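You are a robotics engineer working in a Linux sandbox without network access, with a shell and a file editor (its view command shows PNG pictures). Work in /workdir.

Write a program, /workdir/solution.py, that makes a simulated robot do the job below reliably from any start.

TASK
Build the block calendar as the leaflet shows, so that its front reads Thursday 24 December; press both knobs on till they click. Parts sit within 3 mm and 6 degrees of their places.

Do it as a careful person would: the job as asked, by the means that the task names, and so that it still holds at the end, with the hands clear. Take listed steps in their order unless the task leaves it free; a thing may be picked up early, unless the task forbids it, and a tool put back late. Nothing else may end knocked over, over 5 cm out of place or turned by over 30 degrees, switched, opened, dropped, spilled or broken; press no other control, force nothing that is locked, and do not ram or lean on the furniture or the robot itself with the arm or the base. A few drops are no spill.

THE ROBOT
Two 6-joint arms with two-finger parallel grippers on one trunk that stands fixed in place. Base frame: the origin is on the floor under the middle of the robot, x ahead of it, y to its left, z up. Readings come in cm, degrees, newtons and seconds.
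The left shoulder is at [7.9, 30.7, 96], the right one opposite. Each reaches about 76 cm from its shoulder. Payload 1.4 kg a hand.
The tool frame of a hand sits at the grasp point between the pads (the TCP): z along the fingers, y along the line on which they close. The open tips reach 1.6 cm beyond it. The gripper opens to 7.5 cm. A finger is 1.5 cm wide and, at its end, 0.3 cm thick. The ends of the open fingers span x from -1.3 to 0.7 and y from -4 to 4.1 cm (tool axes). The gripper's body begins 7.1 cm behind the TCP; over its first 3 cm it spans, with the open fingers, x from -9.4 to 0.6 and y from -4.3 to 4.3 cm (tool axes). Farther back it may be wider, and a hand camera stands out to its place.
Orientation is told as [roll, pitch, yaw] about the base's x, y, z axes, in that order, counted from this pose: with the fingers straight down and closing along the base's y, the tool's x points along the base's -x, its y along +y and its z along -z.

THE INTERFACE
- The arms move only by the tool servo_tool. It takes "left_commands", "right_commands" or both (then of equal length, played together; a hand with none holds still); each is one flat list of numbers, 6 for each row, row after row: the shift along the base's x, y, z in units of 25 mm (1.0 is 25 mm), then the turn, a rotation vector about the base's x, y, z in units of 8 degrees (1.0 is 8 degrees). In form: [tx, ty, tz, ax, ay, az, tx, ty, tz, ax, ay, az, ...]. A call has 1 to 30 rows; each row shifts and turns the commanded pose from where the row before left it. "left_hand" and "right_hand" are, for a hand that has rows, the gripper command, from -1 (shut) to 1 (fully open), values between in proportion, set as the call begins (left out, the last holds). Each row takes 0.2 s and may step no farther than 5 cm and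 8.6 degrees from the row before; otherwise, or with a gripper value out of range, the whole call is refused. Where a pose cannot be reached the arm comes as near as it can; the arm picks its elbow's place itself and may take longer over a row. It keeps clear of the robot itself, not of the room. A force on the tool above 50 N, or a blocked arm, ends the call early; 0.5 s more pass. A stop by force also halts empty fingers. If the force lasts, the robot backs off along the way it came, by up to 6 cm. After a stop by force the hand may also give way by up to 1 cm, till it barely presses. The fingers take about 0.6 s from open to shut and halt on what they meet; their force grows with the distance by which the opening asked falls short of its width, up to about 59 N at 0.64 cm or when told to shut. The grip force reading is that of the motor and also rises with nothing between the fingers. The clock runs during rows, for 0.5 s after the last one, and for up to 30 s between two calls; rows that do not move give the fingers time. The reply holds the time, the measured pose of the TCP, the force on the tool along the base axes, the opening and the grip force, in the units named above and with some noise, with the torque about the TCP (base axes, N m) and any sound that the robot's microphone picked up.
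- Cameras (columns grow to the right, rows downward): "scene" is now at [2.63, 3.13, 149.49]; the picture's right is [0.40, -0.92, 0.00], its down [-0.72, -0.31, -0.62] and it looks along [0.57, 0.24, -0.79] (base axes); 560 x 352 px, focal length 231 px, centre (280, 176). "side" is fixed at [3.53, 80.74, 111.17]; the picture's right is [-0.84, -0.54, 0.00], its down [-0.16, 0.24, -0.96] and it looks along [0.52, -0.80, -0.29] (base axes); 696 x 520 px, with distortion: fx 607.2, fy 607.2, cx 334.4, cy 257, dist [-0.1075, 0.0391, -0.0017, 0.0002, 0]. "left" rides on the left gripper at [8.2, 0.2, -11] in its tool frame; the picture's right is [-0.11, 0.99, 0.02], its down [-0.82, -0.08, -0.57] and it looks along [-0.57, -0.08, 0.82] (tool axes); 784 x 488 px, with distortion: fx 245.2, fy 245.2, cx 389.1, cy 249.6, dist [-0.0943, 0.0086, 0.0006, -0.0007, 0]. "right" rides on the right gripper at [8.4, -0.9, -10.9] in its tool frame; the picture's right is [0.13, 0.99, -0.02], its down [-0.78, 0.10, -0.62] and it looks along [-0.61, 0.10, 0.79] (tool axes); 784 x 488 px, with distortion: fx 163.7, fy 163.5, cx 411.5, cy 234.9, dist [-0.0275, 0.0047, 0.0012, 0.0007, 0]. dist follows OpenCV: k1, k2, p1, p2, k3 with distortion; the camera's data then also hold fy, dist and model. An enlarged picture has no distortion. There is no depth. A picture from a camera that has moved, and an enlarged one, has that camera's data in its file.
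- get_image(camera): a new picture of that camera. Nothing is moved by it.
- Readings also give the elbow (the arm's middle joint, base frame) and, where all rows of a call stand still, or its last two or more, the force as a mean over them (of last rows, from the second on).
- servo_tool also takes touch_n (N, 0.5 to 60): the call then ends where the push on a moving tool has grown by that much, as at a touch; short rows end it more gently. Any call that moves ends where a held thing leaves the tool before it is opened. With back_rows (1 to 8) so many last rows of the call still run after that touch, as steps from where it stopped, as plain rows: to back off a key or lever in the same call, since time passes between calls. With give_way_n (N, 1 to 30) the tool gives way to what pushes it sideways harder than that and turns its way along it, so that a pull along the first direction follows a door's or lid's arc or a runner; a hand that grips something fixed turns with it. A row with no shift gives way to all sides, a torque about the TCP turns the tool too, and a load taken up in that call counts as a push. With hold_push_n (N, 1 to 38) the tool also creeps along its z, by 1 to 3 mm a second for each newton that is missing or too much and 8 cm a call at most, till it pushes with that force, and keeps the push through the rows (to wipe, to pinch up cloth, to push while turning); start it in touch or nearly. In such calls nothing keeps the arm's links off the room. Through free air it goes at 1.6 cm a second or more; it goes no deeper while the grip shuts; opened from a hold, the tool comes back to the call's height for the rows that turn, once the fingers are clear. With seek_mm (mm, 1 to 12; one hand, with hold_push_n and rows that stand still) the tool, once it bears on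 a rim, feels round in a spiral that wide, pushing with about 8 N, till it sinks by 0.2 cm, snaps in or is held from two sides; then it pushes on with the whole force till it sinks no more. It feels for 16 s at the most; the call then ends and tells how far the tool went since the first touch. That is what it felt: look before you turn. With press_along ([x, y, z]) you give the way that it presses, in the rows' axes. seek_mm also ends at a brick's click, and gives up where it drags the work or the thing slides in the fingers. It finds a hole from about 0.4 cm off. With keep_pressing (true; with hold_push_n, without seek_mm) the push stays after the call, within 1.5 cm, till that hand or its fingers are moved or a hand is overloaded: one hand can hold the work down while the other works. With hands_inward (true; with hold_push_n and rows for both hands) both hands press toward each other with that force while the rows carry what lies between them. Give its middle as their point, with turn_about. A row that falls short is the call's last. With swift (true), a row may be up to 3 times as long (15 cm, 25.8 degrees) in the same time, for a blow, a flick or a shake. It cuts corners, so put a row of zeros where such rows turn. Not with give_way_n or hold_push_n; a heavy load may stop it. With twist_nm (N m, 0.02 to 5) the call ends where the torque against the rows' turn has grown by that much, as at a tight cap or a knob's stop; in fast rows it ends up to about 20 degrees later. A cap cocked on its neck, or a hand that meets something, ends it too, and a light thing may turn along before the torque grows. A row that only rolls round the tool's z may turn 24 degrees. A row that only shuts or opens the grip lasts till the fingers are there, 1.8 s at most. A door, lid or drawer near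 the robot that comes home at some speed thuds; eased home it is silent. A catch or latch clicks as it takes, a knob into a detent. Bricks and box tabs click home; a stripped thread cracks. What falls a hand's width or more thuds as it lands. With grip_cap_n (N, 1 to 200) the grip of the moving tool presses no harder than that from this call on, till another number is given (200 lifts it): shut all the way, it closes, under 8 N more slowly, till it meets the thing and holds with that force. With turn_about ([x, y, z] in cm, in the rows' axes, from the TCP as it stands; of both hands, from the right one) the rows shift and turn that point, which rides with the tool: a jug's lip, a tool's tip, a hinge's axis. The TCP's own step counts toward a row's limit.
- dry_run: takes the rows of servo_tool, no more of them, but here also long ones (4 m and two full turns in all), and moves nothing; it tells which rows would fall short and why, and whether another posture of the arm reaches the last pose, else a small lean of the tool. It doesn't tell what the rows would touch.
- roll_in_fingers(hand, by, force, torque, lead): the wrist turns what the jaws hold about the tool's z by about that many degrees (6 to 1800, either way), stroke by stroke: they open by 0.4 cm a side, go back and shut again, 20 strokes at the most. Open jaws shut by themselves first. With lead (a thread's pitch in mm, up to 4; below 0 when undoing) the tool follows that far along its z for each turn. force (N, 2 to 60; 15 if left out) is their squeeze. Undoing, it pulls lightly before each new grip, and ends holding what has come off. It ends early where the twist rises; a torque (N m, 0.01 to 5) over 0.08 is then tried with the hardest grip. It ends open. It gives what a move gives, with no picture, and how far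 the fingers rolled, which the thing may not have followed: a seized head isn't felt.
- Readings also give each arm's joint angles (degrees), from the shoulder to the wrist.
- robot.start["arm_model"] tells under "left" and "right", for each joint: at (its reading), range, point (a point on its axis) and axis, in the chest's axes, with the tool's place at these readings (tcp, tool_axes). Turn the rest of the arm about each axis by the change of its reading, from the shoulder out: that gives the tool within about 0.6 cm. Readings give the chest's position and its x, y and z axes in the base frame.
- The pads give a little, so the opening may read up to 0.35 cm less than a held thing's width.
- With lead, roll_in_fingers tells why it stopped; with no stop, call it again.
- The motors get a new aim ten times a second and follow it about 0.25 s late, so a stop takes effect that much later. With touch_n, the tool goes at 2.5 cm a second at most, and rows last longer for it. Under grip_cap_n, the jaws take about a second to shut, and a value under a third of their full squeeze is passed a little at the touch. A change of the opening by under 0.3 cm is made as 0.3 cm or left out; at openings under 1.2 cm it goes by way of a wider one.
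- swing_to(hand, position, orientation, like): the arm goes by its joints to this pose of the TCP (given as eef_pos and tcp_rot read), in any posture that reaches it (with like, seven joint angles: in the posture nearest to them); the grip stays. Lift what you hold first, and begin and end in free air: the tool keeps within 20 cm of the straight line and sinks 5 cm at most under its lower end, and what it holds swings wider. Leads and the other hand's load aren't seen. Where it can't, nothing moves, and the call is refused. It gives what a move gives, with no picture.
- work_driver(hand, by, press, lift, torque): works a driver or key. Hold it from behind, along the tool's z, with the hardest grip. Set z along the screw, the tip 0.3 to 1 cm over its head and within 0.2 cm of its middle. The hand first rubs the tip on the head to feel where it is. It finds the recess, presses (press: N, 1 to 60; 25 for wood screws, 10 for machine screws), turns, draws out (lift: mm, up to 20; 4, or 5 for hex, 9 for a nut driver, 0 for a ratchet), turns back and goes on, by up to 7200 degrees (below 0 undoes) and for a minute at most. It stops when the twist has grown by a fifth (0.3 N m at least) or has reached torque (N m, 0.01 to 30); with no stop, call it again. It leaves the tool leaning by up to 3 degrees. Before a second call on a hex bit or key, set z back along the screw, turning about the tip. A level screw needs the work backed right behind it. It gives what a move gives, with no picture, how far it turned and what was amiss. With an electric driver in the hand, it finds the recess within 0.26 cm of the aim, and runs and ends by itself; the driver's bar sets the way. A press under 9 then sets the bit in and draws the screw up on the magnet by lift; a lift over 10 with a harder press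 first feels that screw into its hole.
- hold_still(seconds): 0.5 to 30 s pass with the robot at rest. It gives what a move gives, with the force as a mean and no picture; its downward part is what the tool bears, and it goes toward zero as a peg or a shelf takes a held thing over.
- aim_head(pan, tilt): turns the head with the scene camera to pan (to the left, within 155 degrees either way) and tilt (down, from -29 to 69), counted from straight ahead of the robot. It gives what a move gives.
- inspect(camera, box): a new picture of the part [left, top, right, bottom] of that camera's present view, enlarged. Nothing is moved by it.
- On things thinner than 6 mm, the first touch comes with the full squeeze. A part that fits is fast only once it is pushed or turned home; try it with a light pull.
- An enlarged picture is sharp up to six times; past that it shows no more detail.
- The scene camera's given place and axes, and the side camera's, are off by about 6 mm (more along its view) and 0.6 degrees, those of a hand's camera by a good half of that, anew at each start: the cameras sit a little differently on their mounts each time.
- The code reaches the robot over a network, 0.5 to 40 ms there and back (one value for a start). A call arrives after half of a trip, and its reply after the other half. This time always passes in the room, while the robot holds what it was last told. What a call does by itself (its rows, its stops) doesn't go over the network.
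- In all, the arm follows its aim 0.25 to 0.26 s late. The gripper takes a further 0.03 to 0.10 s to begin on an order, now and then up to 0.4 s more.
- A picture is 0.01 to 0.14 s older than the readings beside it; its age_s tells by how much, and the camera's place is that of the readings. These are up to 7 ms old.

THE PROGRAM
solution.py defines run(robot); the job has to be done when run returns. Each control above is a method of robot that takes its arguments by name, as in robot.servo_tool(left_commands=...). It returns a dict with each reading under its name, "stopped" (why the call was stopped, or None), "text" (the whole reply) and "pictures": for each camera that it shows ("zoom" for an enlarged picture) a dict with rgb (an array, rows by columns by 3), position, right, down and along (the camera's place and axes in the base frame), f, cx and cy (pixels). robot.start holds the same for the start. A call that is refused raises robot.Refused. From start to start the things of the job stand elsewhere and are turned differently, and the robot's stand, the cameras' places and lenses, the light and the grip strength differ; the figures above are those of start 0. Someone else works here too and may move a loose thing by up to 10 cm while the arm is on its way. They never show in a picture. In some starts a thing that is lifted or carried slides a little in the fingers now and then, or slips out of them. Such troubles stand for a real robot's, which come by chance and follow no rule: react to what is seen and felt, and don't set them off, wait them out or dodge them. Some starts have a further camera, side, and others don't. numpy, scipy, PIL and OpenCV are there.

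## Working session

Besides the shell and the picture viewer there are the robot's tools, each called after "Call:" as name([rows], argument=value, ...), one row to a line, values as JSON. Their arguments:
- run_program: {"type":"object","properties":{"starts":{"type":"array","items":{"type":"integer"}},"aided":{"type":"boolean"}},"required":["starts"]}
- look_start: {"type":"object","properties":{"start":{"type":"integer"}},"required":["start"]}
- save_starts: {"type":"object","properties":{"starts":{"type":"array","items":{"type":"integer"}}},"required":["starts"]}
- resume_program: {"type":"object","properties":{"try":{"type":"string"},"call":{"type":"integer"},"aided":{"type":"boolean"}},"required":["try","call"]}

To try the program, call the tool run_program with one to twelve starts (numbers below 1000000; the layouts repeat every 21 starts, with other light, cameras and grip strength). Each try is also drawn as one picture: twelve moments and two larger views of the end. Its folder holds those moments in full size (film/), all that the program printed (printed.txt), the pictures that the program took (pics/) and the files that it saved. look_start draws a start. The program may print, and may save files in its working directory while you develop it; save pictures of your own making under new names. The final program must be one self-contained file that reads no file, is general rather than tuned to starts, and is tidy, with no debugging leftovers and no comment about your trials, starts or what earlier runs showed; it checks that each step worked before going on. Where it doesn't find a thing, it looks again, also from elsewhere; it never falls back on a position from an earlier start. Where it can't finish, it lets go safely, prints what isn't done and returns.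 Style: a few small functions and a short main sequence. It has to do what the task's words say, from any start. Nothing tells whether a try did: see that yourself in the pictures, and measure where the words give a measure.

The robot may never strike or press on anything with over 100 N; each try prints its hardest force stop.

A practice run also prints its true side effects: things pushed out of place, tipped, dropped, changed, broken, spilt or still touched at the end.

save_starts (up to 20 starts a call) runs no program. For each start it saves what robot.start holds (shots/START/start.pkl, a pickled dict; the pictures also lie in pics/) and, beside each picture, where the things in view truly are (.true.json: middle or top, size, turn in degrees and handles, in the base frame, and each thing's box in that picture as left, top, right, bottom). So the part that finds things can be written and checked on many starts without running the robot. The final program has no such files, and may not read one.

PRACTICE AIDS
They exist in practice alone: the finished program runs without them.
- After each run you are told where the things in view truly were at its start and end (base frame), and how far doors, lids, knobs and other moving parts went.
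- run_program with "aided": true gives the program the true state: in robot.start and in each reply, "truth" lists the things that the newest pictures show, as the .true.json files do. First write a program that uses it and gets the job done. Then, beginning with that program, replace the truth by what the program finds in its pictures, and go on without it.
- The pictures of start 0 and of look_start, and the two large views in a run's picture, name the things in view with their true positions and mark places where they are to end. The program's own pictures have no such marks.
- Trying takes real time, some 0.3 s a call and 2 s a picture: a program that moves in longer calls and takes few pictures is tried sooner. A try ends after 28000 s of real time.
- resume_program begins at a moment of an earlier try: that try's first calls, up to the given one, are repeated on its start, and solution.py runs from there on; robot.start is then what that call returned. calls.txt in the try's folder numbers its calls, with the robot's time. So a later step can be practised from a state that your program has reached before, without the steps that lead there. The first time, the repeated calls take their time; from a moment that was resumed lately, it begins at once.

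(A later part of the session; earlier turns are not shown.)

```bash
cd /workdir && cat src/h_bench.py src/i_survey.py src/j_plan.py
```

```text
# ---------------------------------------------------------------- the bench: looking at things

CORNER, CELL, GRID = np.array([0.0, -84.0]), 0.4, (230, 420)     # the map of the table
TALLEST = 30        # no thing on the table is taken to be higher
MATCH = 0.55


class Bench:
    """The robot, the table and the parts."""

    def __init__(self, robot):
        self.robot, self.belief = robot, Belief()
        self.sizes = self.belief.add([1.5, 0.05], [robot.start["chest position"][2] - 22, 0.97])
        self.arms = [Arm(robot, self.belief, name) for name in ("left", "right")]
        self.parts = [Part(self.belief, kind) for kind in kit() for _ in kind.homes or [None]]
        self.plinth = self.parts[0]
        robot.aim_head(pan=0, tilt=58)
        robot.hold_still(seconds=0.5)
        self.head = Head(self.belief, robot.get_image(camera="scene")["pictures"]["scene"])
        self.clutter = np.zeros(GRID)
        self.bare = np.zeros(GRID, bool)

    @property
    def table(self):
        return self.belief.x[self.sizes][0]

    @property
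    def scale(self):
        return self.belief.x[self.sizes][1]

    def known(self):
        return [part for part in self.parts if part.T is not None]

    def sized(self, T):
        """The map from a shape's nominal cm to the room, for a part at this pose."""
        return T @ np.diag([self.scale] * 3 + [1])

    def corners(self, part, T=None):
        return apply(self.sized(part.pose if T is None else T), part.shape.corners)

    def grounded(self, part, T):
        """The pose raised or lowered till the part touches the table."""
        return pose((self.table - self.corners(part, T)[..., 2].min(-1))[..., None] * Z) @ T

    def rest(self, part, T):
        """Notes that the part lies on the table the way that this pose is turned."""
        height = (self.grounded(part, T)[2, 3] - self.table) / self.scale
        now, rates = self.belief.linear(lambda x: pose(-(x[..., self.sizes] @ (1, height))[..., None] * Z) @ part.place(x))
        tilt = rad(4 if part.kind.symmetry > 2 else 0.1)
        information = np.diag([0, 0, 0.01 ** -2, tilt ** -2, tilt ** -2, 0])
        miss = np.append(-now[:3, 3], np.cross(now[:3, :3] @ T[2, :3], Z))
        self.belief.learn(rates, information, information @ miss)

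    def snap(self, eye, points, finest=50):
        """An enlarged picture of these points, with at most so many pixels to the cm."""
        lens, points = eye.lens, apply(inv(eye.camera(self.belief.x)), points)
        size = np.array(lens["rgb"].shape[1::-1])
        matrix = np.array([[lens["f"], 0, lens["cx"]], [0, lens.get("fy", lens["f"]), lens["cy"]], [0, 0, 1]])
        rays = np.clip(points / np.maximum(points[:, 2:], 1), -1.5, 1.5)
        pixels = cv2.projectPoints(rays, np.zeros(3), np.zeros(3), matrix, np.array(lens.get("dist", [0] * 5), float))[0]
        low, high = pixels[:, 0].min(0), pixels[:, 0].max(0)
        zoom = min(*(size / (high - low + 1)), finest * np.median(points[:, 2]) / lens["f"])
        half = size / np.clip(zoom, 1.2, 6) / 2
        middle = np.clip((low + high) / 2, half, size - half)
        reply = self.robot.inspect(camera=eye.name, box=np.append(middle - half, middle + half).tolist())
        return View(reply["pictures"]["zoom"])

    def screen(self, eye, part):
        """A test of which points, given in the camera's axes and nominal cm, other things hide."""
        camera = self.sized(eye.camera(self.belief.x))
        covers = [(self.sized(other.pose), other.shape.solids, 0.0) for other in self.known() if other is not part]
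        covers += [(arm.pose, hand_solids(arm.opening), 0.08) for arm in self.arms]
        covers = [(inv(T) @ camera, solids, margin) for T, solids, margin in covers]
        return lambda points: np.any([solid.hides(apply(T, points), T[:3, 3], margin)
                                      for T, solids, margin in covers for solid in solids], axis=0)

    def sighting(self, eye, part):
        """The part's pose in the camera's axes and nominal cm, with its rates."""
        def place(x):
            T = inv(eye.camera(x)) @ part.place(x)
            T[..., :3, 3] /= x[..., self.sizes][..., 1:] + x[..., part.bulk]
            return T
        return self.belief.linear(place)

    def measure(self, eye, view, part):
        """Fits the part to the view and learns from that. Tells whether it was there, or None if it is out of sight."""
        prior, rates = self.sighting(eye, part)
        upset = rates[:, part.slot] * part.upset()
        spread = rates @ self.belief.spread @ rates.T + upset @ upset.T + np.diag(scatter(0.05, 0.3) ** 2)
        fit = fit_shape(view, part.shape, prior, spread, self.screen(eye, part))
        if fit is None or fit.share < 0.15:
            return None
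        if fit.match < MATCH:
            return False
        evidence = weigh_fit(fit, prior, view, part.shape)
        if self.belief.weigh(rates, *evidence)[2] > 20:
            self.belief.loosen(part.slot, part.upset())
        if self.belief.weigh(rates, *evidence)[2] > 60:
            return False
        self.belief.learn(rates, *evidence)
        return True

    def look(self, eye, parts, border=1.5):
        """Takes one picture of the parts and measures them. Gives those that it found."""
        if eye in self.arms:
            self.belief.loosen(eye.play, 0.3 * PLAY)
        points = np.concatenate([self.corners(part) for part in parts])
        view = self.snap(eye, np.concatenate([points + border * way for way in (X, Y, Z, -X, -Y, -Z)]))
        for part in parts:
            self.belief.loosen(part.slot, 0.04 * part.upset())
        return [part for part in sorted(parts, key=lambda part: -part.shape.size.max()) if self.measure(eye, view, part)]

    def look_at_fingers(self, arm):
        """Learns how the hand's camera sits from where it sees the fingertips."""
        solids = hand_solids(arm.opening)
        tips = Shape(rounded=solids[:2])
        view = self.snap(arm, apply(arm.pose, 1.4 * tips.corners))
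        prior, rates = self.belief.linear(lambda x: inv(arm.camera(x)) @ arm.place(x))
        fit = fit_shape(view, tips, prior, np.diag(scatter(0.5, 0.35) ** 2), lambda p: apply(inv(prior), p)[:, 2] < -0.6)
        if fit is not None and fit.match > MATCH:
            self.belief.learn(rates, *weigh_fit(fit, prior, view, tips))
            return True
        return False

    def heights(self, without=()):
        """The map of how high things stand on the table."""
        heights = self.clutter.copy()
        for part in self.known():
            if part not in without and part.carrier not in self.arms:
                for solid in part.shape.solids:
                    corners = apply(self.sized(part.pose), solid.corners)
                    heights = np.maximum(heights, footprint(corners) * (corners[:, 2].max() - self.table))
        chest = footprint(box((0, 13.5), 92, 0.1).corners)
        return np.maximum(heights, chest * (self.arms[0].chain.points[1, 2] - 6.5 - self.table))


def footprint(points):
    cells = cv2.convexHull(np.int32(((points[:, :2] - CORNER) / CELL - 0.5)[:, ::-1] * 16))
    return cv2.fillConvexPoly(np.zeros(GRID, np.uint8), cells, 1, shift=4)


def weigh_fit(fit, prior, view, shape):
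    """A fit's information and pull on the prior pose, less for what blur and a rough model can feign."""
    blur = 0.4 * norm(fit.T[:3, 3]) / view.f + (0.02 if shape.size.max() < 3 else 0.004 + 0.1 * shape.bevel)
    depth = np.append(fit.T[:3, 3], (0, 0, 0)) * 2 * blur / shape.size.max()
    floor = np.diag(np.repeat([blur, 3 * blur / shape.size.max()], 3) ** 2) + np.outer(depth, depth)
    soften = inv(np.eye(6) + fit.information @ floor)
    return soften @ fit.information, soften @ (fit.information @ gap(prior, fit.T) + fit.pull)


class Space:
    """How far places above the table are from the things on it."""

    def __init__(self, bench, without=()):
        self.table, heights = bench.table, bench.heights(without)
        flat = np.array([cv2.distanceTransform(np.uint8(heights <= level * CELL), cv2.DIST_L2, 5) for level in range(100)])
        flat = np.minimum(flat, 30) ** 2
        squares = flat.copy()
        for up in range(1, 30):
            np.minimum(squares[up:], flat[:-up] + up ** 2, out=squares[up:])
        self.field = (np.sqrt(squares) - 0.5) * CELL

    def distance(self, points):
        cells = ((points - np.append(CORNER, self.table)) / CELL).astype(np.int32)
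        x, y, z = (np.clip(cells[..., k], 0, count - 1) for k, count in enumerate((*GRID, len(self.field))))
        return self.field[z, x, y]

    def clearance(self, arm, q, opening):
        middles, radii = arm.balls(q, opening)
        return (self.distance(middles) - radii).min(-1)


# ---------------------------------------------------------------- the survey: mapping the table and finding the parts

def tint(rgb):
    """A colour without its brightness: how much redder and how much bluer than green it is."""
    logs = np.log(rgb + 8)
    return logs[..., ::2] - logs[..., 1:2]


def top_view(bench, views):
    """The colours of the table's plane and the strength of its edges, two pixels to a cell of the map."""
    image = np.zeros((2 * GRID[0], 2 * GRID[1], 4), np.float32)
    cells = np.float32([(100, 200), (100, 600), (400, 200), (400, 600)])
    points = np.insert(CORNER + (cells + 0.5) * CELL / 2, 2, bench.table, 1)
    for view in views:
        logs = np.log(view.smooth + 8)
        edges = np.hypot(*np.gradient(logs - cv2.GaussianBlur(logs, (0, 0), 1.5), axis=(0, 1))).mean(-1)
        edges = cv2.GaussianBlur(edges, (0, 0), 0.8)
        pixels = view.pixels(apply(inv(bench.head.camera(bench.belief.x)), points))
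        warp = cv2.getPerspectiveTransform(np.float32(pixels), cells[:, ::-1].copy())
        cv2.warpPerspective(np.dstack([view.smooth, edges]), warp, image.shape[1::-1], image, borderMode=cv2.BORDER_TRANSPARENT)
    return image[..., :3], image[..., 3]


def bare_table(colours, edges):
    """The cells that show the bare table: the even area that fills most of the middle."""
    middle = np.s_[150:330, 270:570]
    usual = np.median(colours[middle], (0, 1))
    like = (norm(tint(colours) - tint(usual)) < 0.1) & (colours[..., 1] > 0.4 * usual[1])
    even = like & (edges < 0.002 + 2.2 * np.median(edges[middle]))
    labels = ndimage.label(ndimage.binary_opening(even, np.ones((5, 5))))[0]
    table = labels == 1 + np.bincount(labels[middle].ravel())[1:].argmax()
    return ndimage.binary_dilation(table, np.ones((3, 3)), 2, like)[::2, ::2]


def silhouette(bench, corners):
    """The cells of the map that a solid hides from the scene camera."""
    eye = bench.head.camera(bench.belief.x)[:3, 3]
    return footprint(eye + (corners - eye) * (bench.table - eye[2]) / (corners[:, 2:] - eye[2])) > 0


def explained(bench):
    """The cells that the known parts hide."""
    cells = np.zeros(GRID, bool)
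    for part in bench.known():
        cells |= silhouette(bench, bench.corners(part))
    return cells


def map_clutter(bench, bare, top):
    """Notes how high other things can be: as high as a column can rise with no bare table showing behind it."""
    eye = bench.head.camera(bench.belief.x)[:3, 3]
    foot = ((eye[:2] - CORNER) / CELL)[::-1]
    standing = top & ~bare & ~ndimage.binary_dilation(explained(bench), iterations=3)
    standing = ndimage.binary_opening(standing, np.ones((3, 3)))
    bench.bare, heights = top & ~standing, np.zeros(GRID)
    for height in range(1, TALLEST):
        heights[standing] = height
        warp = cv2.getRotationMatrix2D(tuple(foot), 0, 1 - height / (eye[2] - bench.table))
        standing &= cv2.warpAffine(np.uint8(bare), warp, GRID[::-1]) == 0
    behind_shoulders = sum(footprint(box((0, 22), (side * 54, side * 84), 1).corners) for side in (-1, 1))
    bench.clutter = np.maximum(heights, TALLEST * behind_shoulders)
# ---------------------------------------------------------------- planning grips and places

HOVER = 4.5         # how far above a grip or a place the hand stops to look
HANDLING = 4.0      # what one more pick and place costs in a plan

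Move = collections.namedtuple("Move", "arm grip width release rest")


def grips_of(bench, kind):
    """Tool poses in the part's axes at which the hand can hold it, and the widths there."""
    grips, widths = [], []
    for (axis, point, width), side in itertools.product(kind.grips, (-1, 1)):
        T = pose(np.multiply(point, bench.scale))
        ahead = X if axis[2] else -Z
        T[:3, :3] = np.stack([np.cross(side * axis, ahead), side * axis, ahead], 1)
        grips += list(T @ pose(turn=np.outer(rad(np.arange(0, 360, 7.5)), Y)) @ pose((-0.1, 0, -kind.depth)))
        widths += [width * bench.scale] * 48
    grips, widths = np.array(grips), np.array(widths)
    fits = apply(bench.sized(inv(grips)), kind.shape.corners)[..., 2].min(-1) > -5.3
    return grips[fits], widths[fits]


def wide(width):
    """How far the fingers open to take a thing of this width."""
    return np.minimum(width + 1.6, 7.5)


def strain(bench, space, tools, widths):
    """For each arm, how awkward it is to come down to these tool poses; infinite where it cannot."""
    costs = np.full((len(bench.arms), *tools.shape[:-2]), np.inf)
    widths = np.broadcast_to(widths, tools.shape[:-2])
    middles, radii = hand_balls(0)
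    radii = radii + 0.06 * norm(middles * (1, 0, 1) - (0, 0, 1.6))
    for width in np.unique(widths):
        chosen = (widths == width) & (tools[..., 2, 2] < -0.3)
        low = (tools[chosen][:, 2, :3] @ hand_balls(width + 0.4)[0].T - radii).min(-1) + tools[chosen][:, 2, 3]
        chosen[chosen] = low > bench.table + 0.03
        T = tools[chosen]
        for arm, cost in zip(bench.arms, costs):
            if len(T):
                q, room = arm.chain.inverse(T)
                room = np.minimum(room, arm.chain.inverse(pose(HOVER * Z) @ T)[1])
                clear = np.zeros(len(T))
                if (room > rad(6)).any():
                    clear[room > rad(6)] = space.clearance(arm, q[room > rad(6)], wide(width))
                awkward = 2 * (1 + T[:, 2, 2]) + 3 * np.exp(-np.maximum(room, 0) / rad(10)) + 3 * np.exp(-clear / 0.6)
                cost[chosen] = np.where(clear > 0.2, awkward + 0.2 * np.abs(q[:, 5]), np.inf)
    return costs


def grip_costs(bench, space, kind, poses, grips, widths):
    """The strain of each grip (arms, poses, grips), on the best of the part's like sides, and which that is."""
    costs = strain(bench, space, poses[:, None, None] @ spins(kind.symmetry)[:, None] @ grips, widths)
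    return costs.min(2), costs.argmin(2)


def elbow_room(bench, space):
    """For each cell of the map, how far it is from things and from the end of the bare table."""
    return np.minimum(space.field[0], cv2.distanceTransform(np.uint8(bench.bare), cv2.DIST_L2, 5) * CELL)


def free_spots(bench, room, radius, count, apart):
    """Places with this much bare table round them, the handiest first."""
    cells = np.argwhere(room > radius)
    points = CORNER + (cells + 0.5) * CELL
    reach = np.array([norm(points - arm.chain.points[0, :2]) for arm in bench.arms])
    merit = np.minimum(room[tuple(cells.T)], radius + 5) - 0.4 * np.abs(reach.min(0) - 38) - 0.25 * reach.max(0)
    merit[points[:, 0] < 24] = -np.inf
    spots = []
    while len(spots) < count and np.isfinite(merit).any():
        spots.append(np.append(points[merit.argmax()], 0))
        merit[norm(points - spots[-1][:2]) < apart] = -np.inf
    return np.array(spots).reshape(-1, 3)


def home_pose(bench, home):
    return bench.plinth.pose @ pose(np.multiply(home, bench.scale))


def seat_pose(bench, kind, home):
    """The pose in which the part is let go at its place."""
    edge = pose(-kind.shape.size * (0, 0.5, 0.5) * bench.scale)
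    return home_pose(bench, home) @ edge @ pose(turn=rad(kind.home_lean) * X) @ inv(edge)


def built(bench):
    return [part for part in bench.known() if bench.plinth in (part, part.carrier)]


def plan_part(bench, part, home):
    """The first move of the easiest way home, by way of the table if need be. Its release is None if it gets there."""
    kind, space = part.kind, Space(bench, [part])
    grips, widths = grips_of(bench, kind)
    taking, sides = grip_costs(bench, Space(bench, built(bench)) if part.carrier else space, kind, part.pose[None], grips, widths)
    seats = pose(np.outer((0, kind.entry), Z)) @ seat_pose(bench, kind, home)
    seating = grip_costs(bench, Space(bench, [part, *built(bench)]), kind, seats, grips, widths)[0].max(1)
    seating += np.where((np.abs(grips[:, 1, 1]) > 0.9) & (grips[:, 2, 2] < -0.9), 20 * (1 + grips[:, 2, 2]), np.inf)
    seating[:, np.abs((grips @ pose(kind.depth * Z))[:, 0, 3]) > 1] = np.inf
    onward, releases = seating, [None]
    spots = free_spots(bench, elbow_room(bench, space), norm(kind.shape.size[:2]) / 2 + 1.5, 10, 7)
    if (taking[:, 0] + seating).min() > HANDLING + 2 and len(spots):
        leans = pose(turn=rad([0 * X, *kind.leans, *np.negative(kind.leans)]))
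        turned_at = (pose(spots)[:, None] @ spins(12)).reshape(-1, 1, 1, 4, 4)
        releases = bench.grounded(part, turned_at @ leans @ kind.rests[:, None]).reshape(-1, len(leans), 4, 4)
        releases[:, 1:, 2, 3] += 0.2 * (kind.symmetry == 1)
        costs = strain(bench, space, releases[:, :, None] @ grips, widths)
        leaning = norm(gap(leans[0], leans))[:, None] * 3
        for _ in range(3):
            by_table = costs + leaning + HANDLING + (costs[:, :, 0] + onward[:, None]).min((0, 2))[:, None, None]
            onward = np.minimum(seating, by_table.min((1, 2)))
    total = taking[:, 0] + onward + 0.2 * np.abs((grips @ pose(kind.depth * Z))[:, 0, 3])
    if not np.isfinite(total.min()):
        return None
    a, g = np.unravel_index(total.argmin(), total.shape)
    side = spins(kind.symmetry)[sides[a, 0, g]]
    if seating[a, g] <= onward[a, g]:
        return Move(bench.arms[a], side @ grips[g], widths[g], None, None)
    spot, lean = np.unravel_index(by_table[a, :, :, g].argmin(), releases.shape[:2])
    return Move(bench.arms[a], side @ grips[g], widths[g], releases[spot, lean] @ inv(side), releases[spot, 0] @ inv(side))


def site_costs(bench, space, sites):
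    """How hard it is to build on the plinth at these poses. It is best if both arms reach and it faces the robot."""
    ends = np.array([(x, ROW_Y, z) for x in (-POST_X, POST_X) for z in (3, 9)]) * bench.scale
    tools = sites[:, None, None] @ pose(ends)[:, None] @ spins(2) @ pose(turn=np.pi * Y)
    costs = strain(bench, space, tools, 4.2).min(3).max(2)
    return 3 * costs.min(0) + 3 * np.minimum(costs.max(0), 3.5) + (1 - sites[:, 0, 1])


def plan_plinth(bench):
    """The move that brings the plinth to the best site. Its arm is None if the plinth stands well as it is."""
    part, space = bench.plinth, Space(bench, [bench.plinth])
    grips, widths = grips_of(bench, part.kind)
    taking = grip_costs(bench, space, part.kind, part.pose[None], grips, widths)[0]
    room = elbow_room(bench, space)
    sites = bench.grounded(part, (pose(free_spots(bench, room, 5.5, 60, 3))[:, None] @ spins(24)).reshape(-1, 4, 4))
    cells = ((apply(bench.sized(sites), part.shape.edges[:, 0])[..., :2] - CORNER) / CELL).astype(int)
    spare = room[tuple(np.moveaxis(np.clip(cells, 0, np.subtract(GRID, 1)), -1, 0))].min(1)
    sites, spare = sites[spare > 1.5], spare[spare > 1.5]
    building = site_costs(bench, Space(bench, bench.parts), np.concatenate([[part.pose], sites]))
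    total = taking + grip_costs(bench, space, part.kind, sites, grips, widths)[0]
    total = 0.5 * total + (building[1:] + 6 * np.exp(-spare / 2))[:, None]
    if np.isfinite(building[0]) and building[0] < total.min(initial=np.inf) + 2:
        return Move(None, None, None, None, None)
    if not np.isfinite(total.min(initial=np.inf)):
        return None
    a, site, g = np.unravel_index(total.argmin(), total.shape)
    return Move(bench.arms[a], grips[g], widths[g], sites[site], sites[site])


def route(bench, arm, goal):
    """Postures that take the arm and what it holds to the goal, clear of all things."""
    chain, chance, space = arm.chain, np.random.default_rng(0), Space(bench)
    ends = np.array([arm.q, goal])
    lifts = np.repeat([0, 3, 6, 10, 15, 22, 30], 20)
    vias = chain.inverse(pose(lifts[:, None, None] * Z) @ chain.forward(ends))[0]
    stray = np.tile(np.linspace(0, 1, 20), 7)[:, None, None] * chance.random((len(vias), 2, 1))
    vias += stray * ((PARKED - vias) * (0, 1, 1, 1, 1, 0) + chance.normal(size=vias.shape) * rad([15, 8, 8, 8, 8, 30]))
    vias = np.clip(vias, chain.limits[:, 0] + rad([5, 5, 30, 5, 5, 5]), chain.limits[:, 1] - rad(5))
    stops = np.concatenate([np.broadcast_to(arm.q, (len(vias), 1, 6)), vias, np.broadcast_to(goal, (len(vias), 1, 6))], 1)
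    q = np.concatenate([np.linspace(stops[:, k], stops[:, k + 1], count, axis=1) for k, count in enumerate((12, 36, 12))], 1)
    middles, radii = arm.balls(q, arm.opening)
    tools = chain.forward(q)
    if arm.held:
        load = apply(inv(arm.pose), bench.corners(arm.held))
        load = chance.dirichlet(np.full(len(load), 0.6 / len(load)), 60) @ load
        middles, radii = np.concatenate([middles, apply(tools, load)], -2), np.append(radii, np.full(len(load), 0.3))
    clear = (np.minimum(space.distance(middles), middles[..., 2] - bench.table) - radii).min(-1)
    tips = tools[..., :3, 3]
    wanted = np.minimum(2.5, np.minimum(*(clear[:, [k]] + 0.3 * norm(tips - tips[:, [k]]) for k in (0, -1))))
    lack = np.maximum(wanted - clear, 0).max(1)
    best = np.argmin(norm(np.diff(stops, axis=1)).sum(1) + 4 * lack)
    if lack[best] > 1.8:
        raise Trouble(f"the {arm.name} arm has no clear way")
    return stops[best, 1:]
```

```bash
cd /workdir && cat src/k_act.py exp/aided.py exp/dev.py exp/flips.py exp/fake.py
```

```text
# ---------------------------------------------------------------- handling

def travel(bench, arm, T):
    arm.sweep(route(bench, arm, arm.joints(T)))


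def park(bench, arms):
    for arm in arms:
        if np.abs(arm.q - PARKED).max() > rad(5):
            arm.sweep(route(bench, arm, PARKED))


def holding_at(arm, T):
    """The tool pose that brings the held part to this pose."""
    return T @ inv(arm.held.pose) @ arm.pose


def take_bearings(bench, arm):
    """Learns where the hand is from the nearest large parts."""
    marks = [part for part in bench.known() if part.carrier is None and part.shape.size.max() > 3]
    camera = inv(arm.camera(bench.belief.x))
    marks = [part for part in marks if unit((camera @ part.pose)[:3, 3])[2] > 0.7
             and not bench.screen(arm, part)((camera @ part.pose)[None, :3, 3] / bench.scale)[0]]
    if marks:
        bench.look(arm, sorted(marks, key=lambda part: norm((camera @ part.pose)[:3, 3]))[:3], 2.5)


def pick(bench, part, move):
    """Looks at the part from close by, takes it and lifts it."""
    arm = move.arm
    park(bench, [other for other in bench.arms if other is not arm])
    arm.grip(wide(move.width))
    travel(bench, arm, above(part.pose @ move.grip, HOVER))
    take_bearings(bench, arm)
    for height, within in ((2, 0.3), (0, 0.2)):
        if not bench.look(arm, [part], 2.5):
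            part.T = None
            raise Trouble(f"the {part.kind.name} is not where it was")
        arm.glide(above(part.pose @ move.grip, height), within)
    if bench.look(arm, [part]):
        arm.glide(part.pose @ move.grip, 0.15)
    arm.grip(0)
    if abs(arm.opening + 0.15 - move.width) > 0.4:
        arm.grip(wide(move.width))
        raise Trouble(f"the fingers missed the {part.kind.name}")
    hold(arm, part, move.grip)
    arm.glide(above(arm.pose, HOVER + (part.kind.entry if part.home else 0)), 1, 0.6)
    check_hold(bench, arm)


def hold(arm, part, grip):
    """Notes that the fingers have shut on the part, which centres it and squares it between them."""
    T = inv(arm.pose) @ part.pose @ grip
    square = moved(T, np.append(-T[1, 3] * Y, np.cross(T[:3, 1], Y))) @ inv(grip)
    part.put(arm, lambda x: arm.place(x) @ square, scatter((0.12, 0.04, 0.12), (1.5, 3, 1.5)))
    arm.held = part


def check_hold(bench, arm):
    if not bench.look(arm, [arm.held]):
        raise Trouble(f"the {arm.held.kind.name} does not sit in the hand as it did")


def let_go(bench, arm, carrier, expected, by):
    """Opens the fingers by so much and draws them away. The part should come to rest at the expected pose."""
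    part = arm.held
    drop, held = inv(part.pose) @ expected, inv(arm.pose) @ part.pose
    lean = norm(gap(part.pose, expected)[3:])
    arm.grip(arm.opening + by)
    part.put(carrier, lambda x: arm.place(x) @ held @ drop, scatter(0.2 + lean, 2 + 15 * lean))
    arm.held = None
    if carrier is None:
        bench.rest(part, expected)
    arm.glide(above(arm.pose @ pose(-2 * Z), 0.3), 1, 0.4)
    arm.glide(above(arm.pose, HOVER - 1.5), 1)


def put_down(bench, arm, release, rest):
    """Sets the held part on the table and sees that it lies there."""
    part = arm.held
    travel(bench, arm, holding_at(arm, above(release, HOVER)))
    take_bearings(bench, arm)
    check_hold(bench, arm)
    release, rest = bench.grounded(part, release), bench.grounded(part, rest)
    arm.glide(holding_at(arm, above(release, 0.8)), 0.3)
    arm.lower(holding_at(arm, release))
    let_go(bench, arm, None, rest, 0.5 if abs(arm.pose[2, 1]) > 0.5 else 1.4)
    if not bench.look(arm, [part], 2.5):
        part.T = None


def offset(bench, part, T):
    """How far the part's lower corners are from where they would be at this pose, sideways."""
    corners = part.shape.corners
    low = corners[:, 2] < corners[:, 2].min() + 0.1
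    return norm((bench.corners(part) - bench.corners(part, T))[low, :2]).max()


def nearest_side(part, T, reference):
    """Of the poses that look the same as T, the one that is turned least from the reference."""
    sides = T @ spins(part.kind.symmetry if part.kind.symmetry < 3 else 720)
    return sides[norm(gap(reference, sides)[:, 3:]).argmin()]


def seat(bench, arm, home):
    """Brings the held part over its place, lines it up by sight and lowers it in."""
    part, kind = arm.held, arm.held.kind
    sides = spins(kind.symmetry)
    tools = holding_at(arm, pose(np.outer((0, kind.entry), Z))[:, None] @ seat_pose(bench, kind, home) @ sides)
    side = sides[strain(bench, Space(bench, built(bench)), tools, arm.opening)[bench.arms.index(arm)].max(0).argmin()]

    def goal(height):
        return above(seat_pose(bench, kind, home) @ side, height)

    entry = kind.entry * bench.scale
    top = max(bench.corners(other)[:, 2].max() for other in built(bench))
    clear = max(top - bench.corners(part, goal(0))[:, 2].min(), entry) + 2.5
    travel(bench, arm, holding_at(arm, goal(clear)))
    line_up(bench, arm, lambda: goal(entry + 1.2), 0.3)
    snaps = arm.snaps
    for _ in range(4):
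        line_up(bench, arm, lambda: goal(entry + 0.3), 0.09)
        short = arm.lower(holding_at(arm, goal(0)))
        if kind.name == "knob":
            arm.press(lambda: arm.snaps > snaps)
            break
        if short < 0.25:
            break
        arm.glide(holding_at(arm, goal(entry + 0.5)), 0.3, 0.5)
    part.home = home
    let_go(bench, arm, bench.plinth, home_pose(bench, home) @ side, 0.5 if kind.home_lean else 0.9)
    bench.look(arm, built(bench), 1)


def line_up(bench, arm, goal, within):
    """Moves the held part till the hand's camera sees it at its goal above the calendar."""
    part = arm.held
    for _ in range(5):
        seen = bench.look(arm, [part, *built(bench)], 1)
        if part not in seen or len(seen) < 2:
            raise Trouble(f"the {part.kind.name} and its place are not both in sight")
        print('   line_up', gap(part.pose, goal())[:3], round(offset(bench, part, goal()), 2))
        if offset(bench, part, goal()) < 1.4 * within and abs(gap(part.pose, goal())[2]) < 0.15 + within:
            return
        arm.glide(holding_at(arm, goal()), within, 0.6)


def in_place(bench, part):
    if part.T is None or part.carrier is not bench.plinth:
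        return False
    miss = gap(part.pose, nearest_side(part, home_pose(bench, part.home), part.pose))
    print('   in place?', part.kind.name, miss[:3] @ bench.plinth.pose[:3, :3], np.degrees(miss[3:]))
    return norm(miss[:3]) < 0.25 and norm(miss[3:]) < rad(5)


NAMES={'plinth':'calendar plinth','post':'side post','red cube':'red number cube','green cube':'green number cube','weekday bar':'weekday bar','rail':'top rail','knob':'red knob','month bar':'month bar'}
def truth_find(bench, parts):
    truth=bench.robot.get_image(camera='scene')['truth']
    for part in parts:
        for t in truth:
            if t['name']==NAMES[part.kind.name] and not any(norm(o.pose[:3,3]-t['centre'])<2.5 for o in bench.known() if o.kind is part.kind):
                T=pose(t['centre'],rad(t['yaw'])*Z); opts=[T]
                if t['tilt']>45: opts=[T@s@ON_END[1] for s in spins(4)] if 'knob' in t['name'] else [T@FACE_UP]
                best=None; cam=inv(bench.head.camera(bench.belief.x)); view=bench.snap(bench.head,T[:3,3]+box(16,16,8).corners)
                for T in opts:
                    C=cam@T; C[:3,3]/=bench.scale
                    f=fit_shape(view,part.shape,C,np.diag(scatter(.8,2)**2),lambda p:np.zeros(len(p),bool))
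                    if best is None or f.match>best[0]: best=f.match,T
                T=best[1]; part.put(None,lambda x:moved(T,0*x[...,:6]),scatter((1,1,1),(1,1,3))); bench.rest(part,T)
                if not bench.measure(bench.head,view,part): part.T=None
                break
    bench.bare[50:]=True
    for t in truth:
        if t['name'] not in NAMES.values():
            sz=t['size'] if t['name']!='post holder' else [11,5.5,5]
            bench.clutter=np.maximum(bench.clutter,footprint(apply(pose(t['centre'],rad(t['yaw'])*Z),box(*sz).corners))*(t['foot_top_z'][1]-t['foot_top_z'][0]))
def run(robot):
    bench=Bench(robot)
    for arm in bench.arms:
        print(bench.look_at_fingers(arm), bench.belief.x[arm.bracket])
        arm.sweep([np.append(arm.q[0],PARKED[1:]),PARKED])
    truth_find(bench,bench.parts); print('table',bench.table,bench.scale)
    move=plan_plinth(bench)
    if move and move.arm:
        pick(bench,bench.plinth,move); put_down(bench,move.arm,move.release,move.rest)
    for part in bench.parts[1:]:
        home=[h for h in part.kind.homes if h not in [p.home for p in bench.parts]][0]
        for _ in range(4):
            if part.T is None: park(bench,bench.arms); truth_find(bench,[part])
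            move=plan_part(bench,part,home)
            if move is None: break
            pick(bench,part,move)
            if move.release is None:
                seat(bench,move.arm,home); in_place(bench,part); break
            put_down(bench,move.arm,move.release,move.rest)
        print('   table',bench.table,bench.scale)
    park(bench,bench.arms); bench.look(bench.head,built(bench))
# ---- development hooks
import time, pickle, traceback
np.set_printoptions(precision=2, suppress=True, linewidth=200)
DBG = dict(n=0, img=None, t0=time.time())
def _flush():
    if DBG['img'] is not None: cv2.imwrite(f"v{DBG['n']:04d}.jpg", DBG['img'], [cv2.IMWRITE_JPEG_QUALITY, 88]); DBG['img'] = None
_snap = Bench.snap
def snap(self, eye, *a, **k):
    _flush(); v = _snap(self, eye, *a, **k); DBG['n'] = self.robot.calls
    DBG['img'] = (255*(v.rgb[..., ::-1]/255)**.75).astype(np.uint8); return v
Bench.snap = snap
_fit = fit_shape
def fit_shape(view, shape, prior, spread, hidden):
    f = _fit(view, shape, prior, spread, hidden); DBG['fit'] = f, prior, hidden; return f
def _dots(view, shape, T, hidden, col):
    o = Outline(view, shape, T, hidden)
    for u in view.pixels(apply(T, o.points)): cv2.circle(DBG['img'], tuple(int(round(a*8)) for a in u), 5, col, -1, cv2.LINE_AA, 3)
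_measure = Bench.measure
def measure(self, eye, view, part):
    prior, rates = self.sighting(eye, part); P = self.belief.spread.copy()
    r = _measure(self, eye, view, part); f, prior, hidden = DBG['fit']
    if f is not None:
        b = Belief(); b.spread = P; chi = b.weigh(rates, *weigh_fit(f, prior, view, part.shape))[2]; g = gap(prior, f.T)
        if DBG['img'] is not None:
            _dots(view, part.shape, f.T, hidden, (0, 255, 0) if r else (0, 0, 255))
            if not r: _dots(view, part.shape, prior, hidden, (255, 0, 0))
        print(f"      v{DBG['n']} {eye.name[0]} {part.kind.name:11s} {r} m{f.match:.2f} sh{f.share:.2f} chi{chi:.0f}", g[:3], np.degrees(g[3:]).round(1))
    return r
Bench.measure = measure
class Counted:
    def __init__(self, robot): self.r = robot; self.calls = 0; self.start = robot.start; self.Refused = robot.Refused
    def __getattr__(self, name):
        def call(**k):
            self.calls += 1; r = getattr(self.r, name)(**k)
            if r.get('stopped') or 'heard' in r['text']: print('  !!', self.calls, name, r.get('stopped'), [l for l in r['text'].split('\n') if not l.startswith(('left', 'right', 'chest', 'head', 'time'))])
            return r
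        return call
def _wrap(name):
    f = globals().get(name)
    if f is None: return
    def g(bench, *a, **k):
        t = time.time(); tag = [x.kind.name if isinstance(x, Part) else x.name for x in a if isinstance(x, (Part, Arm, Kind))]
        if not name.startswith('plan'): print(f"> {name} {tag} call {bench.robot.calls} t={t-DBG['t0']:.0f}")
        r = f(bench, *a, **k)
        if name.startswith('plan'):
            part = a[0] if a else bench.plinth
            if r is None or r.arm is None: print(f"> {name} {tag} -> {r and 'stay'}")
            else: print(f"> {name} {tag} {time.time()-t:.1f}s at", part.pose[:3, 3], 'up', part.pose[2, :3], r.arm.name, 'q', np.degrees(r.arm.chain.inverse(part.pose @ r.grip)[0]).round(), 'tilt', np.degrees(np.arccos(-(part.pose @ r.grip)[2, 2])).round(),
                        *(('home',) if r.release is None else ('to', r.release[:2, 3], 'up', r.release[2, :3], 'yaw', np.degrees(np.arctan2(r.rest[1, 0], r.rest[0, 0])).round(), 'tilt', np.degrees(np.arccos(-(r.release @ r.grip)[2, 2])).round())))
        return r
    globals()[name] = g
for _n in 'plan_part plan_plinth pick put_down seat survey find nudge press recover'.split(): _wrap(_n)
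_lower = Arm.lower
def lower(self, T):
    c = self.robot.calls; h = _lower(self, T); print(f'   lower {h:.2f} in {self.robot.calls-c} calls', gap(T, self.pose)[:2]); return h
Arm.lower = lower
_run = run
def run(robot):
    import sys
    out = sys.stdout; sys.stdout = open('log.txt', 'w', buffering=1)
    try: _run(Counted(robot))
    except Exception: traceback.print_exc(file=sys.stdout); print('CRASH')
    _flush(); print(f"real time {time.time()-DBG['t0']:.0f}"); sys.stdout = out
    print(''.join(l for l in open('log.txt') if not l.startswith(('>', '   ')))[-600:])
def run(robot):
    import pickle
    bench=Bench(robot); out=[]
    for arm in bench.arms:
        bench.look_at_fingers(arm); arm.sweep([np.append(arm.q[0],PARKED[1:]),PARKED])
    truth_find(bench,bench.parts)
    def grab(eye,part,fix):
        for border in (1,):
            view=bench.snap(eye,np.concatenate([bench.corners(part)+border*w for w in (X,Y,-X,-Y)]))
            f=fit_shape(view,part.shape,bench.sighting(eye,part)[0],np.diag(scatter(.4,2)**2),bench.screen(eye,part))
            if f: out.append((part.kind.name,eye.name,f.match,f.T@fix,view.rgb,view.f,view.centre))
    for part in [bench.parts[i] for i in (5,9,3,4)]:
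        fix=UPRIGHT
        if part.pose[2,2]>.9:
            T=part.pose@FACE_UP; part.put(None,lambda x:moved(T,0*x[...,:6]),scatter(.5,1)); bench.rest(part,T); fix=inv(FACE_UP)
        for _ in range(2):
            move=plan_part(bench,part,part.kind.homes[0])
            if move is None or move.release is None: break
            pick(bench,part,move); put_down(bench,move.arm,move.release,move.rest)
            if part.T is None: break
        if part.T is None or move is None: continue
        arm=move.arm; park(bench,[a for a in bench.arms if a is not arm])
        for s in spins(4):
            try: travel(bench,arm,above(part.pose@s@pose((3,0,0),np.pi*Y),5)); take_bearings(bench,arm); arm.glide(above(part.pose@s@pose((-5,0,0),np.pi*Y),5)); grab(arm,part,fix)
            except Trouble as e: print(e)
        park(bench,bench.arms); grab(bench.head,part,fix)
        pickle.dump(out,open('faces.pkl','wb'))
"""Offline bench from the true places: python3 -i exp/fake.py ; b=bench_of(7)"""
import glob,json,pickle,time,sys
exec('\n\n'.join(open(f).read() for f in sorted(glob.glob('/workdir/src/*.py'))))
np.set_printoptions(precision=2, suppress=True, linewidth=200)
NAMES={'plinth':'calendar plinth','post':'side post','red cube':'red number cube','green cube':'green number cube','weekday bar':'weekday bar','rail':'top rail','knob':'red knob','month bar':'month bar'}
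class Fake:
    def __init__(s,n): s.start=pickle.load(open(f'/workdir/shots/{n}/start.pkl','rb'))
    def aim_head(s,**k): pass
    def hold_still(s,**k): pass
    def get_image(s,camera): return s.start
def things_of(n):
    things=list(pickle.load(open(f'/workdir/data/s{n%21}.pkl','rb'))['truth'])
    for f in glob.glob(f'/workdir/shots/{n%21}/pics/*.true.json'):
        for t in json.load(open(f))['things']:
            if not any(t['name']==o['name'] and (norm(np.subtract(t['centre'],o['centre']))<2 or t['name'] not in('side post','red knob')) for o in things): things.append(t)
    return things
def bench_of(n):
    b=Bench(Fake(n)); things=things_of(n)
    pl=[t for t in things if t['name']=='calendar plinth'][0]
    b.belief.x[b.sizes]=pl['foot_top_z'][0],pl['size'][0]/14.04
    left=list(things)
    for part in b.parts:
        for t in left:
            if t['name']==NAMES[part.kind.name]:
                left.remove(t); T=pose(t['centre'],rad(t['yaw'])*Z)
                if t['tilt']>45: T=T@ON_END[1] if 'knob' in t['name'] else T@FACE_UP
                part.T=b.grounded(part,T); break
    b.bare[50:]=True
    for t in left:
        if 'centre' not in t or 'size' not in t: continue
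        sz=t['size'] if t['name']!='post holder' else [11,5.5,5]
        b.clutter=np.maximum(b.clutter,footprint(apply(pose(t['centre'],rad(t['yaw'])*Z),box(*sz).corners))*(t['foot_top_z'][1]-t['foot_top_z'][0]))
    for a in b.arms: a.q=PARKED.copy()
    b.left=left
    return b
def show(b,part,r):
    if r is None or r.arm is None: return r and 'stay'
    tl=lambda T: int(np.degrees(np.arccos(min(1,-T[2,2]))))
    s=f"{r.arm.name[0]}{tl(part.pose@r.grip)}"
    return s+('>H' if r.release is None else f">{r.release[0,3]:.0f},{r.release[1,3]:.0f}/{tl(r.release@r.grip)}")
def survey_bench(n):
    b=bench_of(n); d=b.data=pickle.load(open(f'/workdir/data/s{n}.pkl','rb')); b.head.T=camera_pose(d['full']); b.head.lens=d['full']
    b.views=[View(p) for p in [d['full']]+d['tiles']]; return b
```

Call:
run_program(starts=[11,13], aided=true)

```text
start 11: the program ran to its end; ended at 143 s after 96 calls; force stops 0; side effects: none; picture: runs/018_start11/film.png
truly, at the start (base frame, cm): 
truly, at the end (base frame, cm): calendar plinth middle [54.1, 5.0, 75.2], turned -75.0 degrees; red number cube middle [42.4, -11.6, 75.9], turned -62.0 degrees; green number cube middle [58.2, -6.6, 75.9], turned -53.0 degrees; weekday bar middle [29.5, 1.5, 74.9], turned 2.0 degrees; month bar middle [48.1, 34.4, 74.9], turned -146.0 degrees; side post middle [39.8, 20.5, 77.7], turned -105.0 degrees; side post middle [40.4, 26.8, 77.7], turned 152.0 degrees; top rail middle [41.1, 5.2, 74.6], turned 108.0 degrees; red knob middle [54.6, 19.4, 74.7], turned 116.0 degrees; red knob middle [38.8, -28.1, 74.7], turned -122.0 degrees
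the left arm does not reach
the left arm does not reach
the left arm does not reach
the left arm does not reach
the left arm does not reach
the left arm does not reach
real time 116

start 13: the program ran to its end; ended at 162 s after 108 calls; force stops 0; side effects: spray tipped; spray was pushed out of place; picture: runs/018_start13/film.png
truly, at the start (base frame, cm): 
truly, at the end (base frame, cm): calendar plinth middle [52.6, -0.9, 74.5], turned 166.0 degrees; red number cube middle [46.3, -11.4, 75.4], turned -94.0 degrees; green number cube middle [29.5, 5.8, 75.4], turned 120.0 degrees; weekday bar middle [28.9, -5.8, 74.2], turned 30.0 degrees; month bar middle [49.7, 32.9, 74.2], turned -162.0 degrees; side post middle [51.7, 22.6, 77.3], turned -59.0 degrees; side post middle [39.4, 22.1, 77.3], turned 120.0 degrees; top rail middle [48.0, -28.3, 73.9], turned 114.0 degrees; red knob middle [57.0, -13.5, 74.1], turned 145.0 degrees; red knob middle [36.7, -1.4, 74.1], turned 34.0 degrees
the left arm does not reach
the left arm does not reach
real time 131
```

```bash
cd /workdir && cat runs/018_start11/log.txt | cut -c1-170; cat runs/018_start13/log.txt | cut -c1-170
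```

```text
      v10 s plinth      True m0.93 sh1.00 chi1 [-1.24 -1.29  2.2 ] [ 0.3 -0.1  0.7]
      v11 s post        True m0.90 sh1.00 chi0 [-0.33 -0.51 -0.13] [-0.  -0.1  0.4]
      v12 s post        True m0.91 sh1.00 chi0 [-0.09 -0.29 -0.07] [-0.1 -0.4 -0.2]
      v13 s red cube    True m0.95 sh1.00 chi0 [-0.05 -0.2  -0.08] [ 0.1 -0.4 -0.6]
      v14 s green cube  True m0.95 sh1.00 chi0 [-0.24 -0.18  0.31] [0.1 0.  0.2]
      v15 s weekday bar True m0.89 sh1.00 chi0 [-0.23 -0.05 -0.45] [-0.   0.  -0.1]
      v16 s rail        True m0.91 sh1.00 chi0 [-0.07 -0.15  0.27] [-0.  -0.2 -0.3]
      v17 s knob        True m0.73 sh1.00 chi0 [-0.12 -0.21  0.21] [-0.   0.4  0.8]
      v18 s knob        True m0.89 sh1.00 chi0 [-0.01 -0.06  0.71] [-0.  -1.1 -1.9]
      v19 s month bar   True m0.88 sh1.00 chi0 [-0.18 -0.16  0.37] [-0.1 -0.5 -0.5]
> plan_part ['weekday bar'] 1.7s at [ 53.61 -14.63  74.93] up [ 0. -1. -0.] right q [13. 65. 54. 61. 90. 85.] tilt 0.0 to [29.8  0.2] up [ 0.   -0.52  0.86] yaw 0.0 tilt 
> pick ['weekday bar'] call 19 t=20
      v23 r weekday bar True m0.88 sh1.00 chi0 [ 0.03 -0.15  0.27] [ 0.1  0.4 -0.2]
      v23 r green cube  True m0.92 sh1.00 chi0 [-0.06  0.01 -0.3 ] [ 0.4 -0.4 -0. ]
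      v24 r weekday bar True m0.85 sh1.00 chi1 [ 0.01 -0.05 -0.1 ] [-0.   0.2 -0. ]
      v29 r weekday bar True m0.83 sh1.00 chi1 [-0.05 -0.09 -0.19] [-0.1  0.2  0. ]
      v31 r weekday bar True m0.80 sh1.00 chi1 [ 0.06 -0.07  0.09] [ 0.3  0.  -0.4]
      v35 r weekday bar True m0.84 sh0.68 chi2 [-0.02  0.2  -0.16] [0.4 0.1 0.2]
> put_down ['right'] call 35 t=34
      v37 r post        True m0.85 sh1.00 chi1 [ 0.26 -0.23 -0.26] [0.3 0.1 0.6]
      v37 r post        True m0.94 sh0.84 chi0 [-0.01  0.02  0.01] [-0.2 -0.2  0.1]
      v38 r weekday bar True m0.92 sh0.67 chi2 [-0.02 -0.05  0.18] [-1.9 -0.3 -0. ]
   lower -0.13 in 5 calls [-0.05  0.27]
      v48 r weekday bar True m0.72 sh0.95 chi3 [ 0.75 -0.83  0.87] [ 1.8  0.9 -0.7]
> plan_part ['weekday bar'] 0.4s at [29.72  1.62 74.91] up [-0.  0.  1.] left q [ 48.  38. 105.  32.  96.  50.] tilt 7.0 home
      v53 l rail        True m0.80 sh0.72 chi2 [-0.85  0.25 -0.26] [-1.9 -0.2  0.5]
      v53 l weekday bar True m0.93 sh1.00 chi1 [-0.14 -0.22  0.12] [-0.4  0.5  0.2]
the left arm does not reach
      v58 l weekday bar True m0.90 sh1.00 chi1 [-0.03  0.01 -0.21] [0.3 1.  0.5]
the left arm does not reach
      v60 l weekday bar True m0.90 sh1.00 chi2 [-0.04  0.19 -0.11] [0.5 0.  0.2]
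> plan_part ['month bar'] -> None
> plan_part ['red cube'] 2.3s at [47.54 18.25 75.95] up [ 0. -1.  0.] left q [ 12.  42.  93.  37.  69. -70.] tilt 23.0 to [ 40.2 -13.4] up [ 0.   -0.34  0.94] yaw -60.0 t
> pick ['red cube'] call 65 t=79
      v69 l weekday bar True m0.86 sh1.00 chi1 [ 0.1  -0.63 -0.11] [ 0.7  1.1 -0.2]
      v69 l post        True m0.92 sh1.00 chi0 [-0.02  0.06  0.15] [ 0.1 -0.2 -0.2]
      v69 l red cube    True m0.97 sh1.00 chi0 [-0.05 -0.03  0.09] [-0.1  0.  -0.2]
      v70 l red cube    True m0.97 sh1.00 chi0 [-0.   -0.01  0.03] [-0.1 -0.  -0.1]
      v73 l red cube    True m0.95 sh1.00 chi0 [ 0.03  0.05 -0.03] [-0.1 -0.  -0. ]
      v75 l red cube    True m0.95 sh1.00 chi2 [-0.07 -0.11 -0.03] [-0.1 -0.1 -0.3]
      v80 l red cube    True m0.92 sh0.78 chi0 [ 0.03  0.07 -0.02] [-0.2  0.3  0.1]
> put_down ['left'] call 80 t=93
      v82 l green cube  True m0.84 sh1.00 chi2 [ 0.55 -0.01 -0.44] [ 0.6  0.9 -0.2]
      v83 l red cube    True m0.93 sh0.77 chi0 [ 0.01  0.01 -0.05] [ 0.7 -0.3  0. ]
   lower 0.09 in 5 calls [ 0.29 -0.01]
      v93 l red cube    True m0.65 sh1.00 chi26 [ 0.84 -2.64  0.59] [-0.3 -0.1  0.8]
> plan_part ['red cube'] 0.5s at [ 42.2  -11.68  75.92] up [-0.  0.  1.] left q [ 48.  62.  58.  39.  85. -12.] tilt 22.0 home
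the left arm does not reach
the left arm does not reach
the left arm does not reach
the left arm does not reach
> plan_part ['green cube'] -> None
real time 116
      v9 s plinth      True m0.91 sh1.00 chi3 [-0.91 -0.07 -7.48] [0.1 0.2 0.8]
      v10 s post        True m0.88 sh1.00 chi0 [-0.43 -0.17 -0.37] [-0.   0.4  0.7]
      v11 s post        True m0.92 sh1.00 chi0 [-0.38 -0.01 -0.29] [-0.   0.2  0.4]
      v12 s red cube    True m0.91 sh1.00 chi0 [-0.03  0.13 -0.34] [0.  0.6 0.8]
      v13 s green cube  True m0.90 sh1.00 chi0 [-0.11 -0.06 -0.35] [0.1 0.3 0.5]
      v14 s weekday bar True m0.85 sh1.00 chi0 [ 0.08  0.23 -0.24] [0.  0.3 0.4]
      v15 s rail        True m0.94 sh1.00 chi0 [ 0.11  0.19 -0.21] [0.1 0.4 0.4]
      v16 s knob        True m0.69 sh1.00 chi0 [ 0.28 -0.21  0.25] [-0.   0.4  0.6]
      v17 s knob        True m0.93 sh1.00 chi0 [-0.17  0.21  0.82] [-0.   0.1  0.1]
      v18 s month bar   True m0.86 sh1.00 chi0 [-0.42 -0.18  0.01] [-0.   0.   0.1]
> plan_part ['weekday bar'] 2.0s at [ 39.45 -24.07  74.35] up [-0. -1. -0.] right q [ 13.  34. 116.  30.  90. -76.] tilt 0.0 to [28.6 -7. ] up [ 0.   -0.52  0.86] yaw 30.
> pick ['weekday bar'] call 18 t=13
      v22 r rail        True m0.88 sh1.00 chi5 [-0.44  0.34 -0.39] [ 0.6 -4.6 -0.4]
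      v22 r weekday bar True m0.83 sh1.00 chi0 [0.08 0.01 0.12] [ 0.2 -0.6  0.9]
      v23 r weekday bar True m0.76 sh1.00 chi3 [-0.08  0.04  0.34] [ 0.3 -0.3 -0.2]
      v25 r weekday bar True m0.89 sh1.00 chi1 [ 0.06 -0.05 -0.15] [-0.2  0.  -0.1]
      v27 r weekday bar True m0.82 sh1.00 chi1 [ 0.02 -0.09 -0.1 ] [-0.2 -0.3 -0.1]
      v31 r weekday bar True m0.90 sh0.59 chi1 [-0.04  0.1  -0.08] [ 0.3 -0.8 -0.3]
> put_down ['right'] call 31 t=26
      v33 r weekday bar True m0.92 sh0.59 chi3 [-0.04 -0.02  0.26] [-1.7 -0.4 -0.1]
   lower -0.09 in 6 calls [0.03 0.2 ]
      v44 r weekday bar True m0.79 sh0.74 chi4 [ 0.79 -0.29  0.42] [-0.4  0.6  0.8]
> plan_part ['weekday bar'] 0.4s at [27.98 -6.44 74.3 ] up [ 0. -0.  1.] left q [ 58.  47.  89.  44.  75. -92.] tilt 15.0 home
      v48 l weekday bar True m0.98 sh1.00 chi6 [0.26 0.89 0.67] [ 0.7  4.6 -4.4]
the left arm does not reach
      v53 l weekday bar True m0.90 sh1.00 chi1 [-0.31  0.02 -0.09] [ 0.2 -0.1 -0.1]
      v57 l weekday bar True m0.86 sh1.00 chi1 [ 0.07 -0.13 -0.1 ] [ 0.2  0.1 -0.7]
> plan_part ['month bar'] -> None
> plan_part ['red cube'] -> None
> plan_part ['green cube'] 2.6s at [49.99  9.31 75.47] up [ 0. -1. -0.] left q [ 32.  39. 123. -30. 112.  18.] tilt 53.0 to [29.   5.8] up [0. 0. 1.] yaw 120.0 tilt 38.0
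> pick ['green cube'] call 62 t=76
      v66 l plinth      True m0.93 sh1.00 chi5 [-0.95  0.13  0.23] [-0.2  0.2 -1. ]
      v66 l post        True m0.96 sh1.00 chi2 [-0.21 -0.13 -0.1 ] [ 0.1  0.6 -0.4]
      v66 l green cube  True m0.94 sh1.00 chi0 [-0.22  0.01 -0.04] [-0.2 -0.2  0.1]
      v67 l green cube  True m0.97 sh1.00 chi0 [ 0.    0.01 -0.  ] [-0.1  0.1  0.1]
      v69 l green cube  True m0.92 sh1.00 chi2 [-0.16  0.05 -0.02] [-0.2 -0.1 -0.1]
      v71 l green cube  True m0.95 sh1.00 chi0 [-0.05 -0.03 -0.04] [-0.1 -0.3  0.1]
      v78 l green cube  True m0.94 sh0.83 chi1 [-0.01  0.09 -0.11] [-2.9  0.1  0.2]
> put_down ['left'] call 78 t=93
      v80 l weekday bar True m0.93 sh1.00 chi1 [-0.22  0.07 -0.22] [ 0.1 -0.6 -0.2]
      v81 l green cube  True m0.97 sh0.83 chi0 [-0.    0.02 -0.06] [-0.7 -0.1 -0. ]
   lower 0.09 in 5 calls [-0.07 -0.1 ]
      v92 l green cube  True m0.98 sh1.00 chi0 [-0.06  0.06 -0.05] [ 1.2 -0.2 -0.3]
> plan_part ['green cube'] 0.5s at [29.12  5.82 75.42] up [-0.  0.  1.] left q [ 45.  21. 133.   5.  84. -14.] tilt 23.0 home
the left arm does not reach
      v95 l weekday bar True m0.90 sh1.00 chi1 [-0.03 -0.19 -0.04] [ 0.1 -0.   0.1]
      v95 l green cube  True m0.87 sh1.00 chi1 [0.09 0.09 0.17] [0.1 0.1 0.6]
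      v99 l plinth      True m0.93 sh0.73 chi1 [-0.28  0.12  0.07] [-0.3 -0.1 -0.1]
      v99 l green cube  True m0.92 sh1.00 chi0 [ 0.09 -0.05  0.05] [ 0.1  0.1 -0.1]
      v103 l plinth      True m0.87 sh0.52 chi0 [0.06 0.15 0.02] [-0.2  0.1 -0.3]
      v103 l weekday bar True m0.77 sh1.00 chi1 [-0.08  0.09  0.12] [-0.1 -0.  -0. ]
      v103 l green cube  True m0.97 sh1.00 chi0 [ 0.05 -0.01  0.05] [ 0.1 -0.1 -0. ]
real time 131
```

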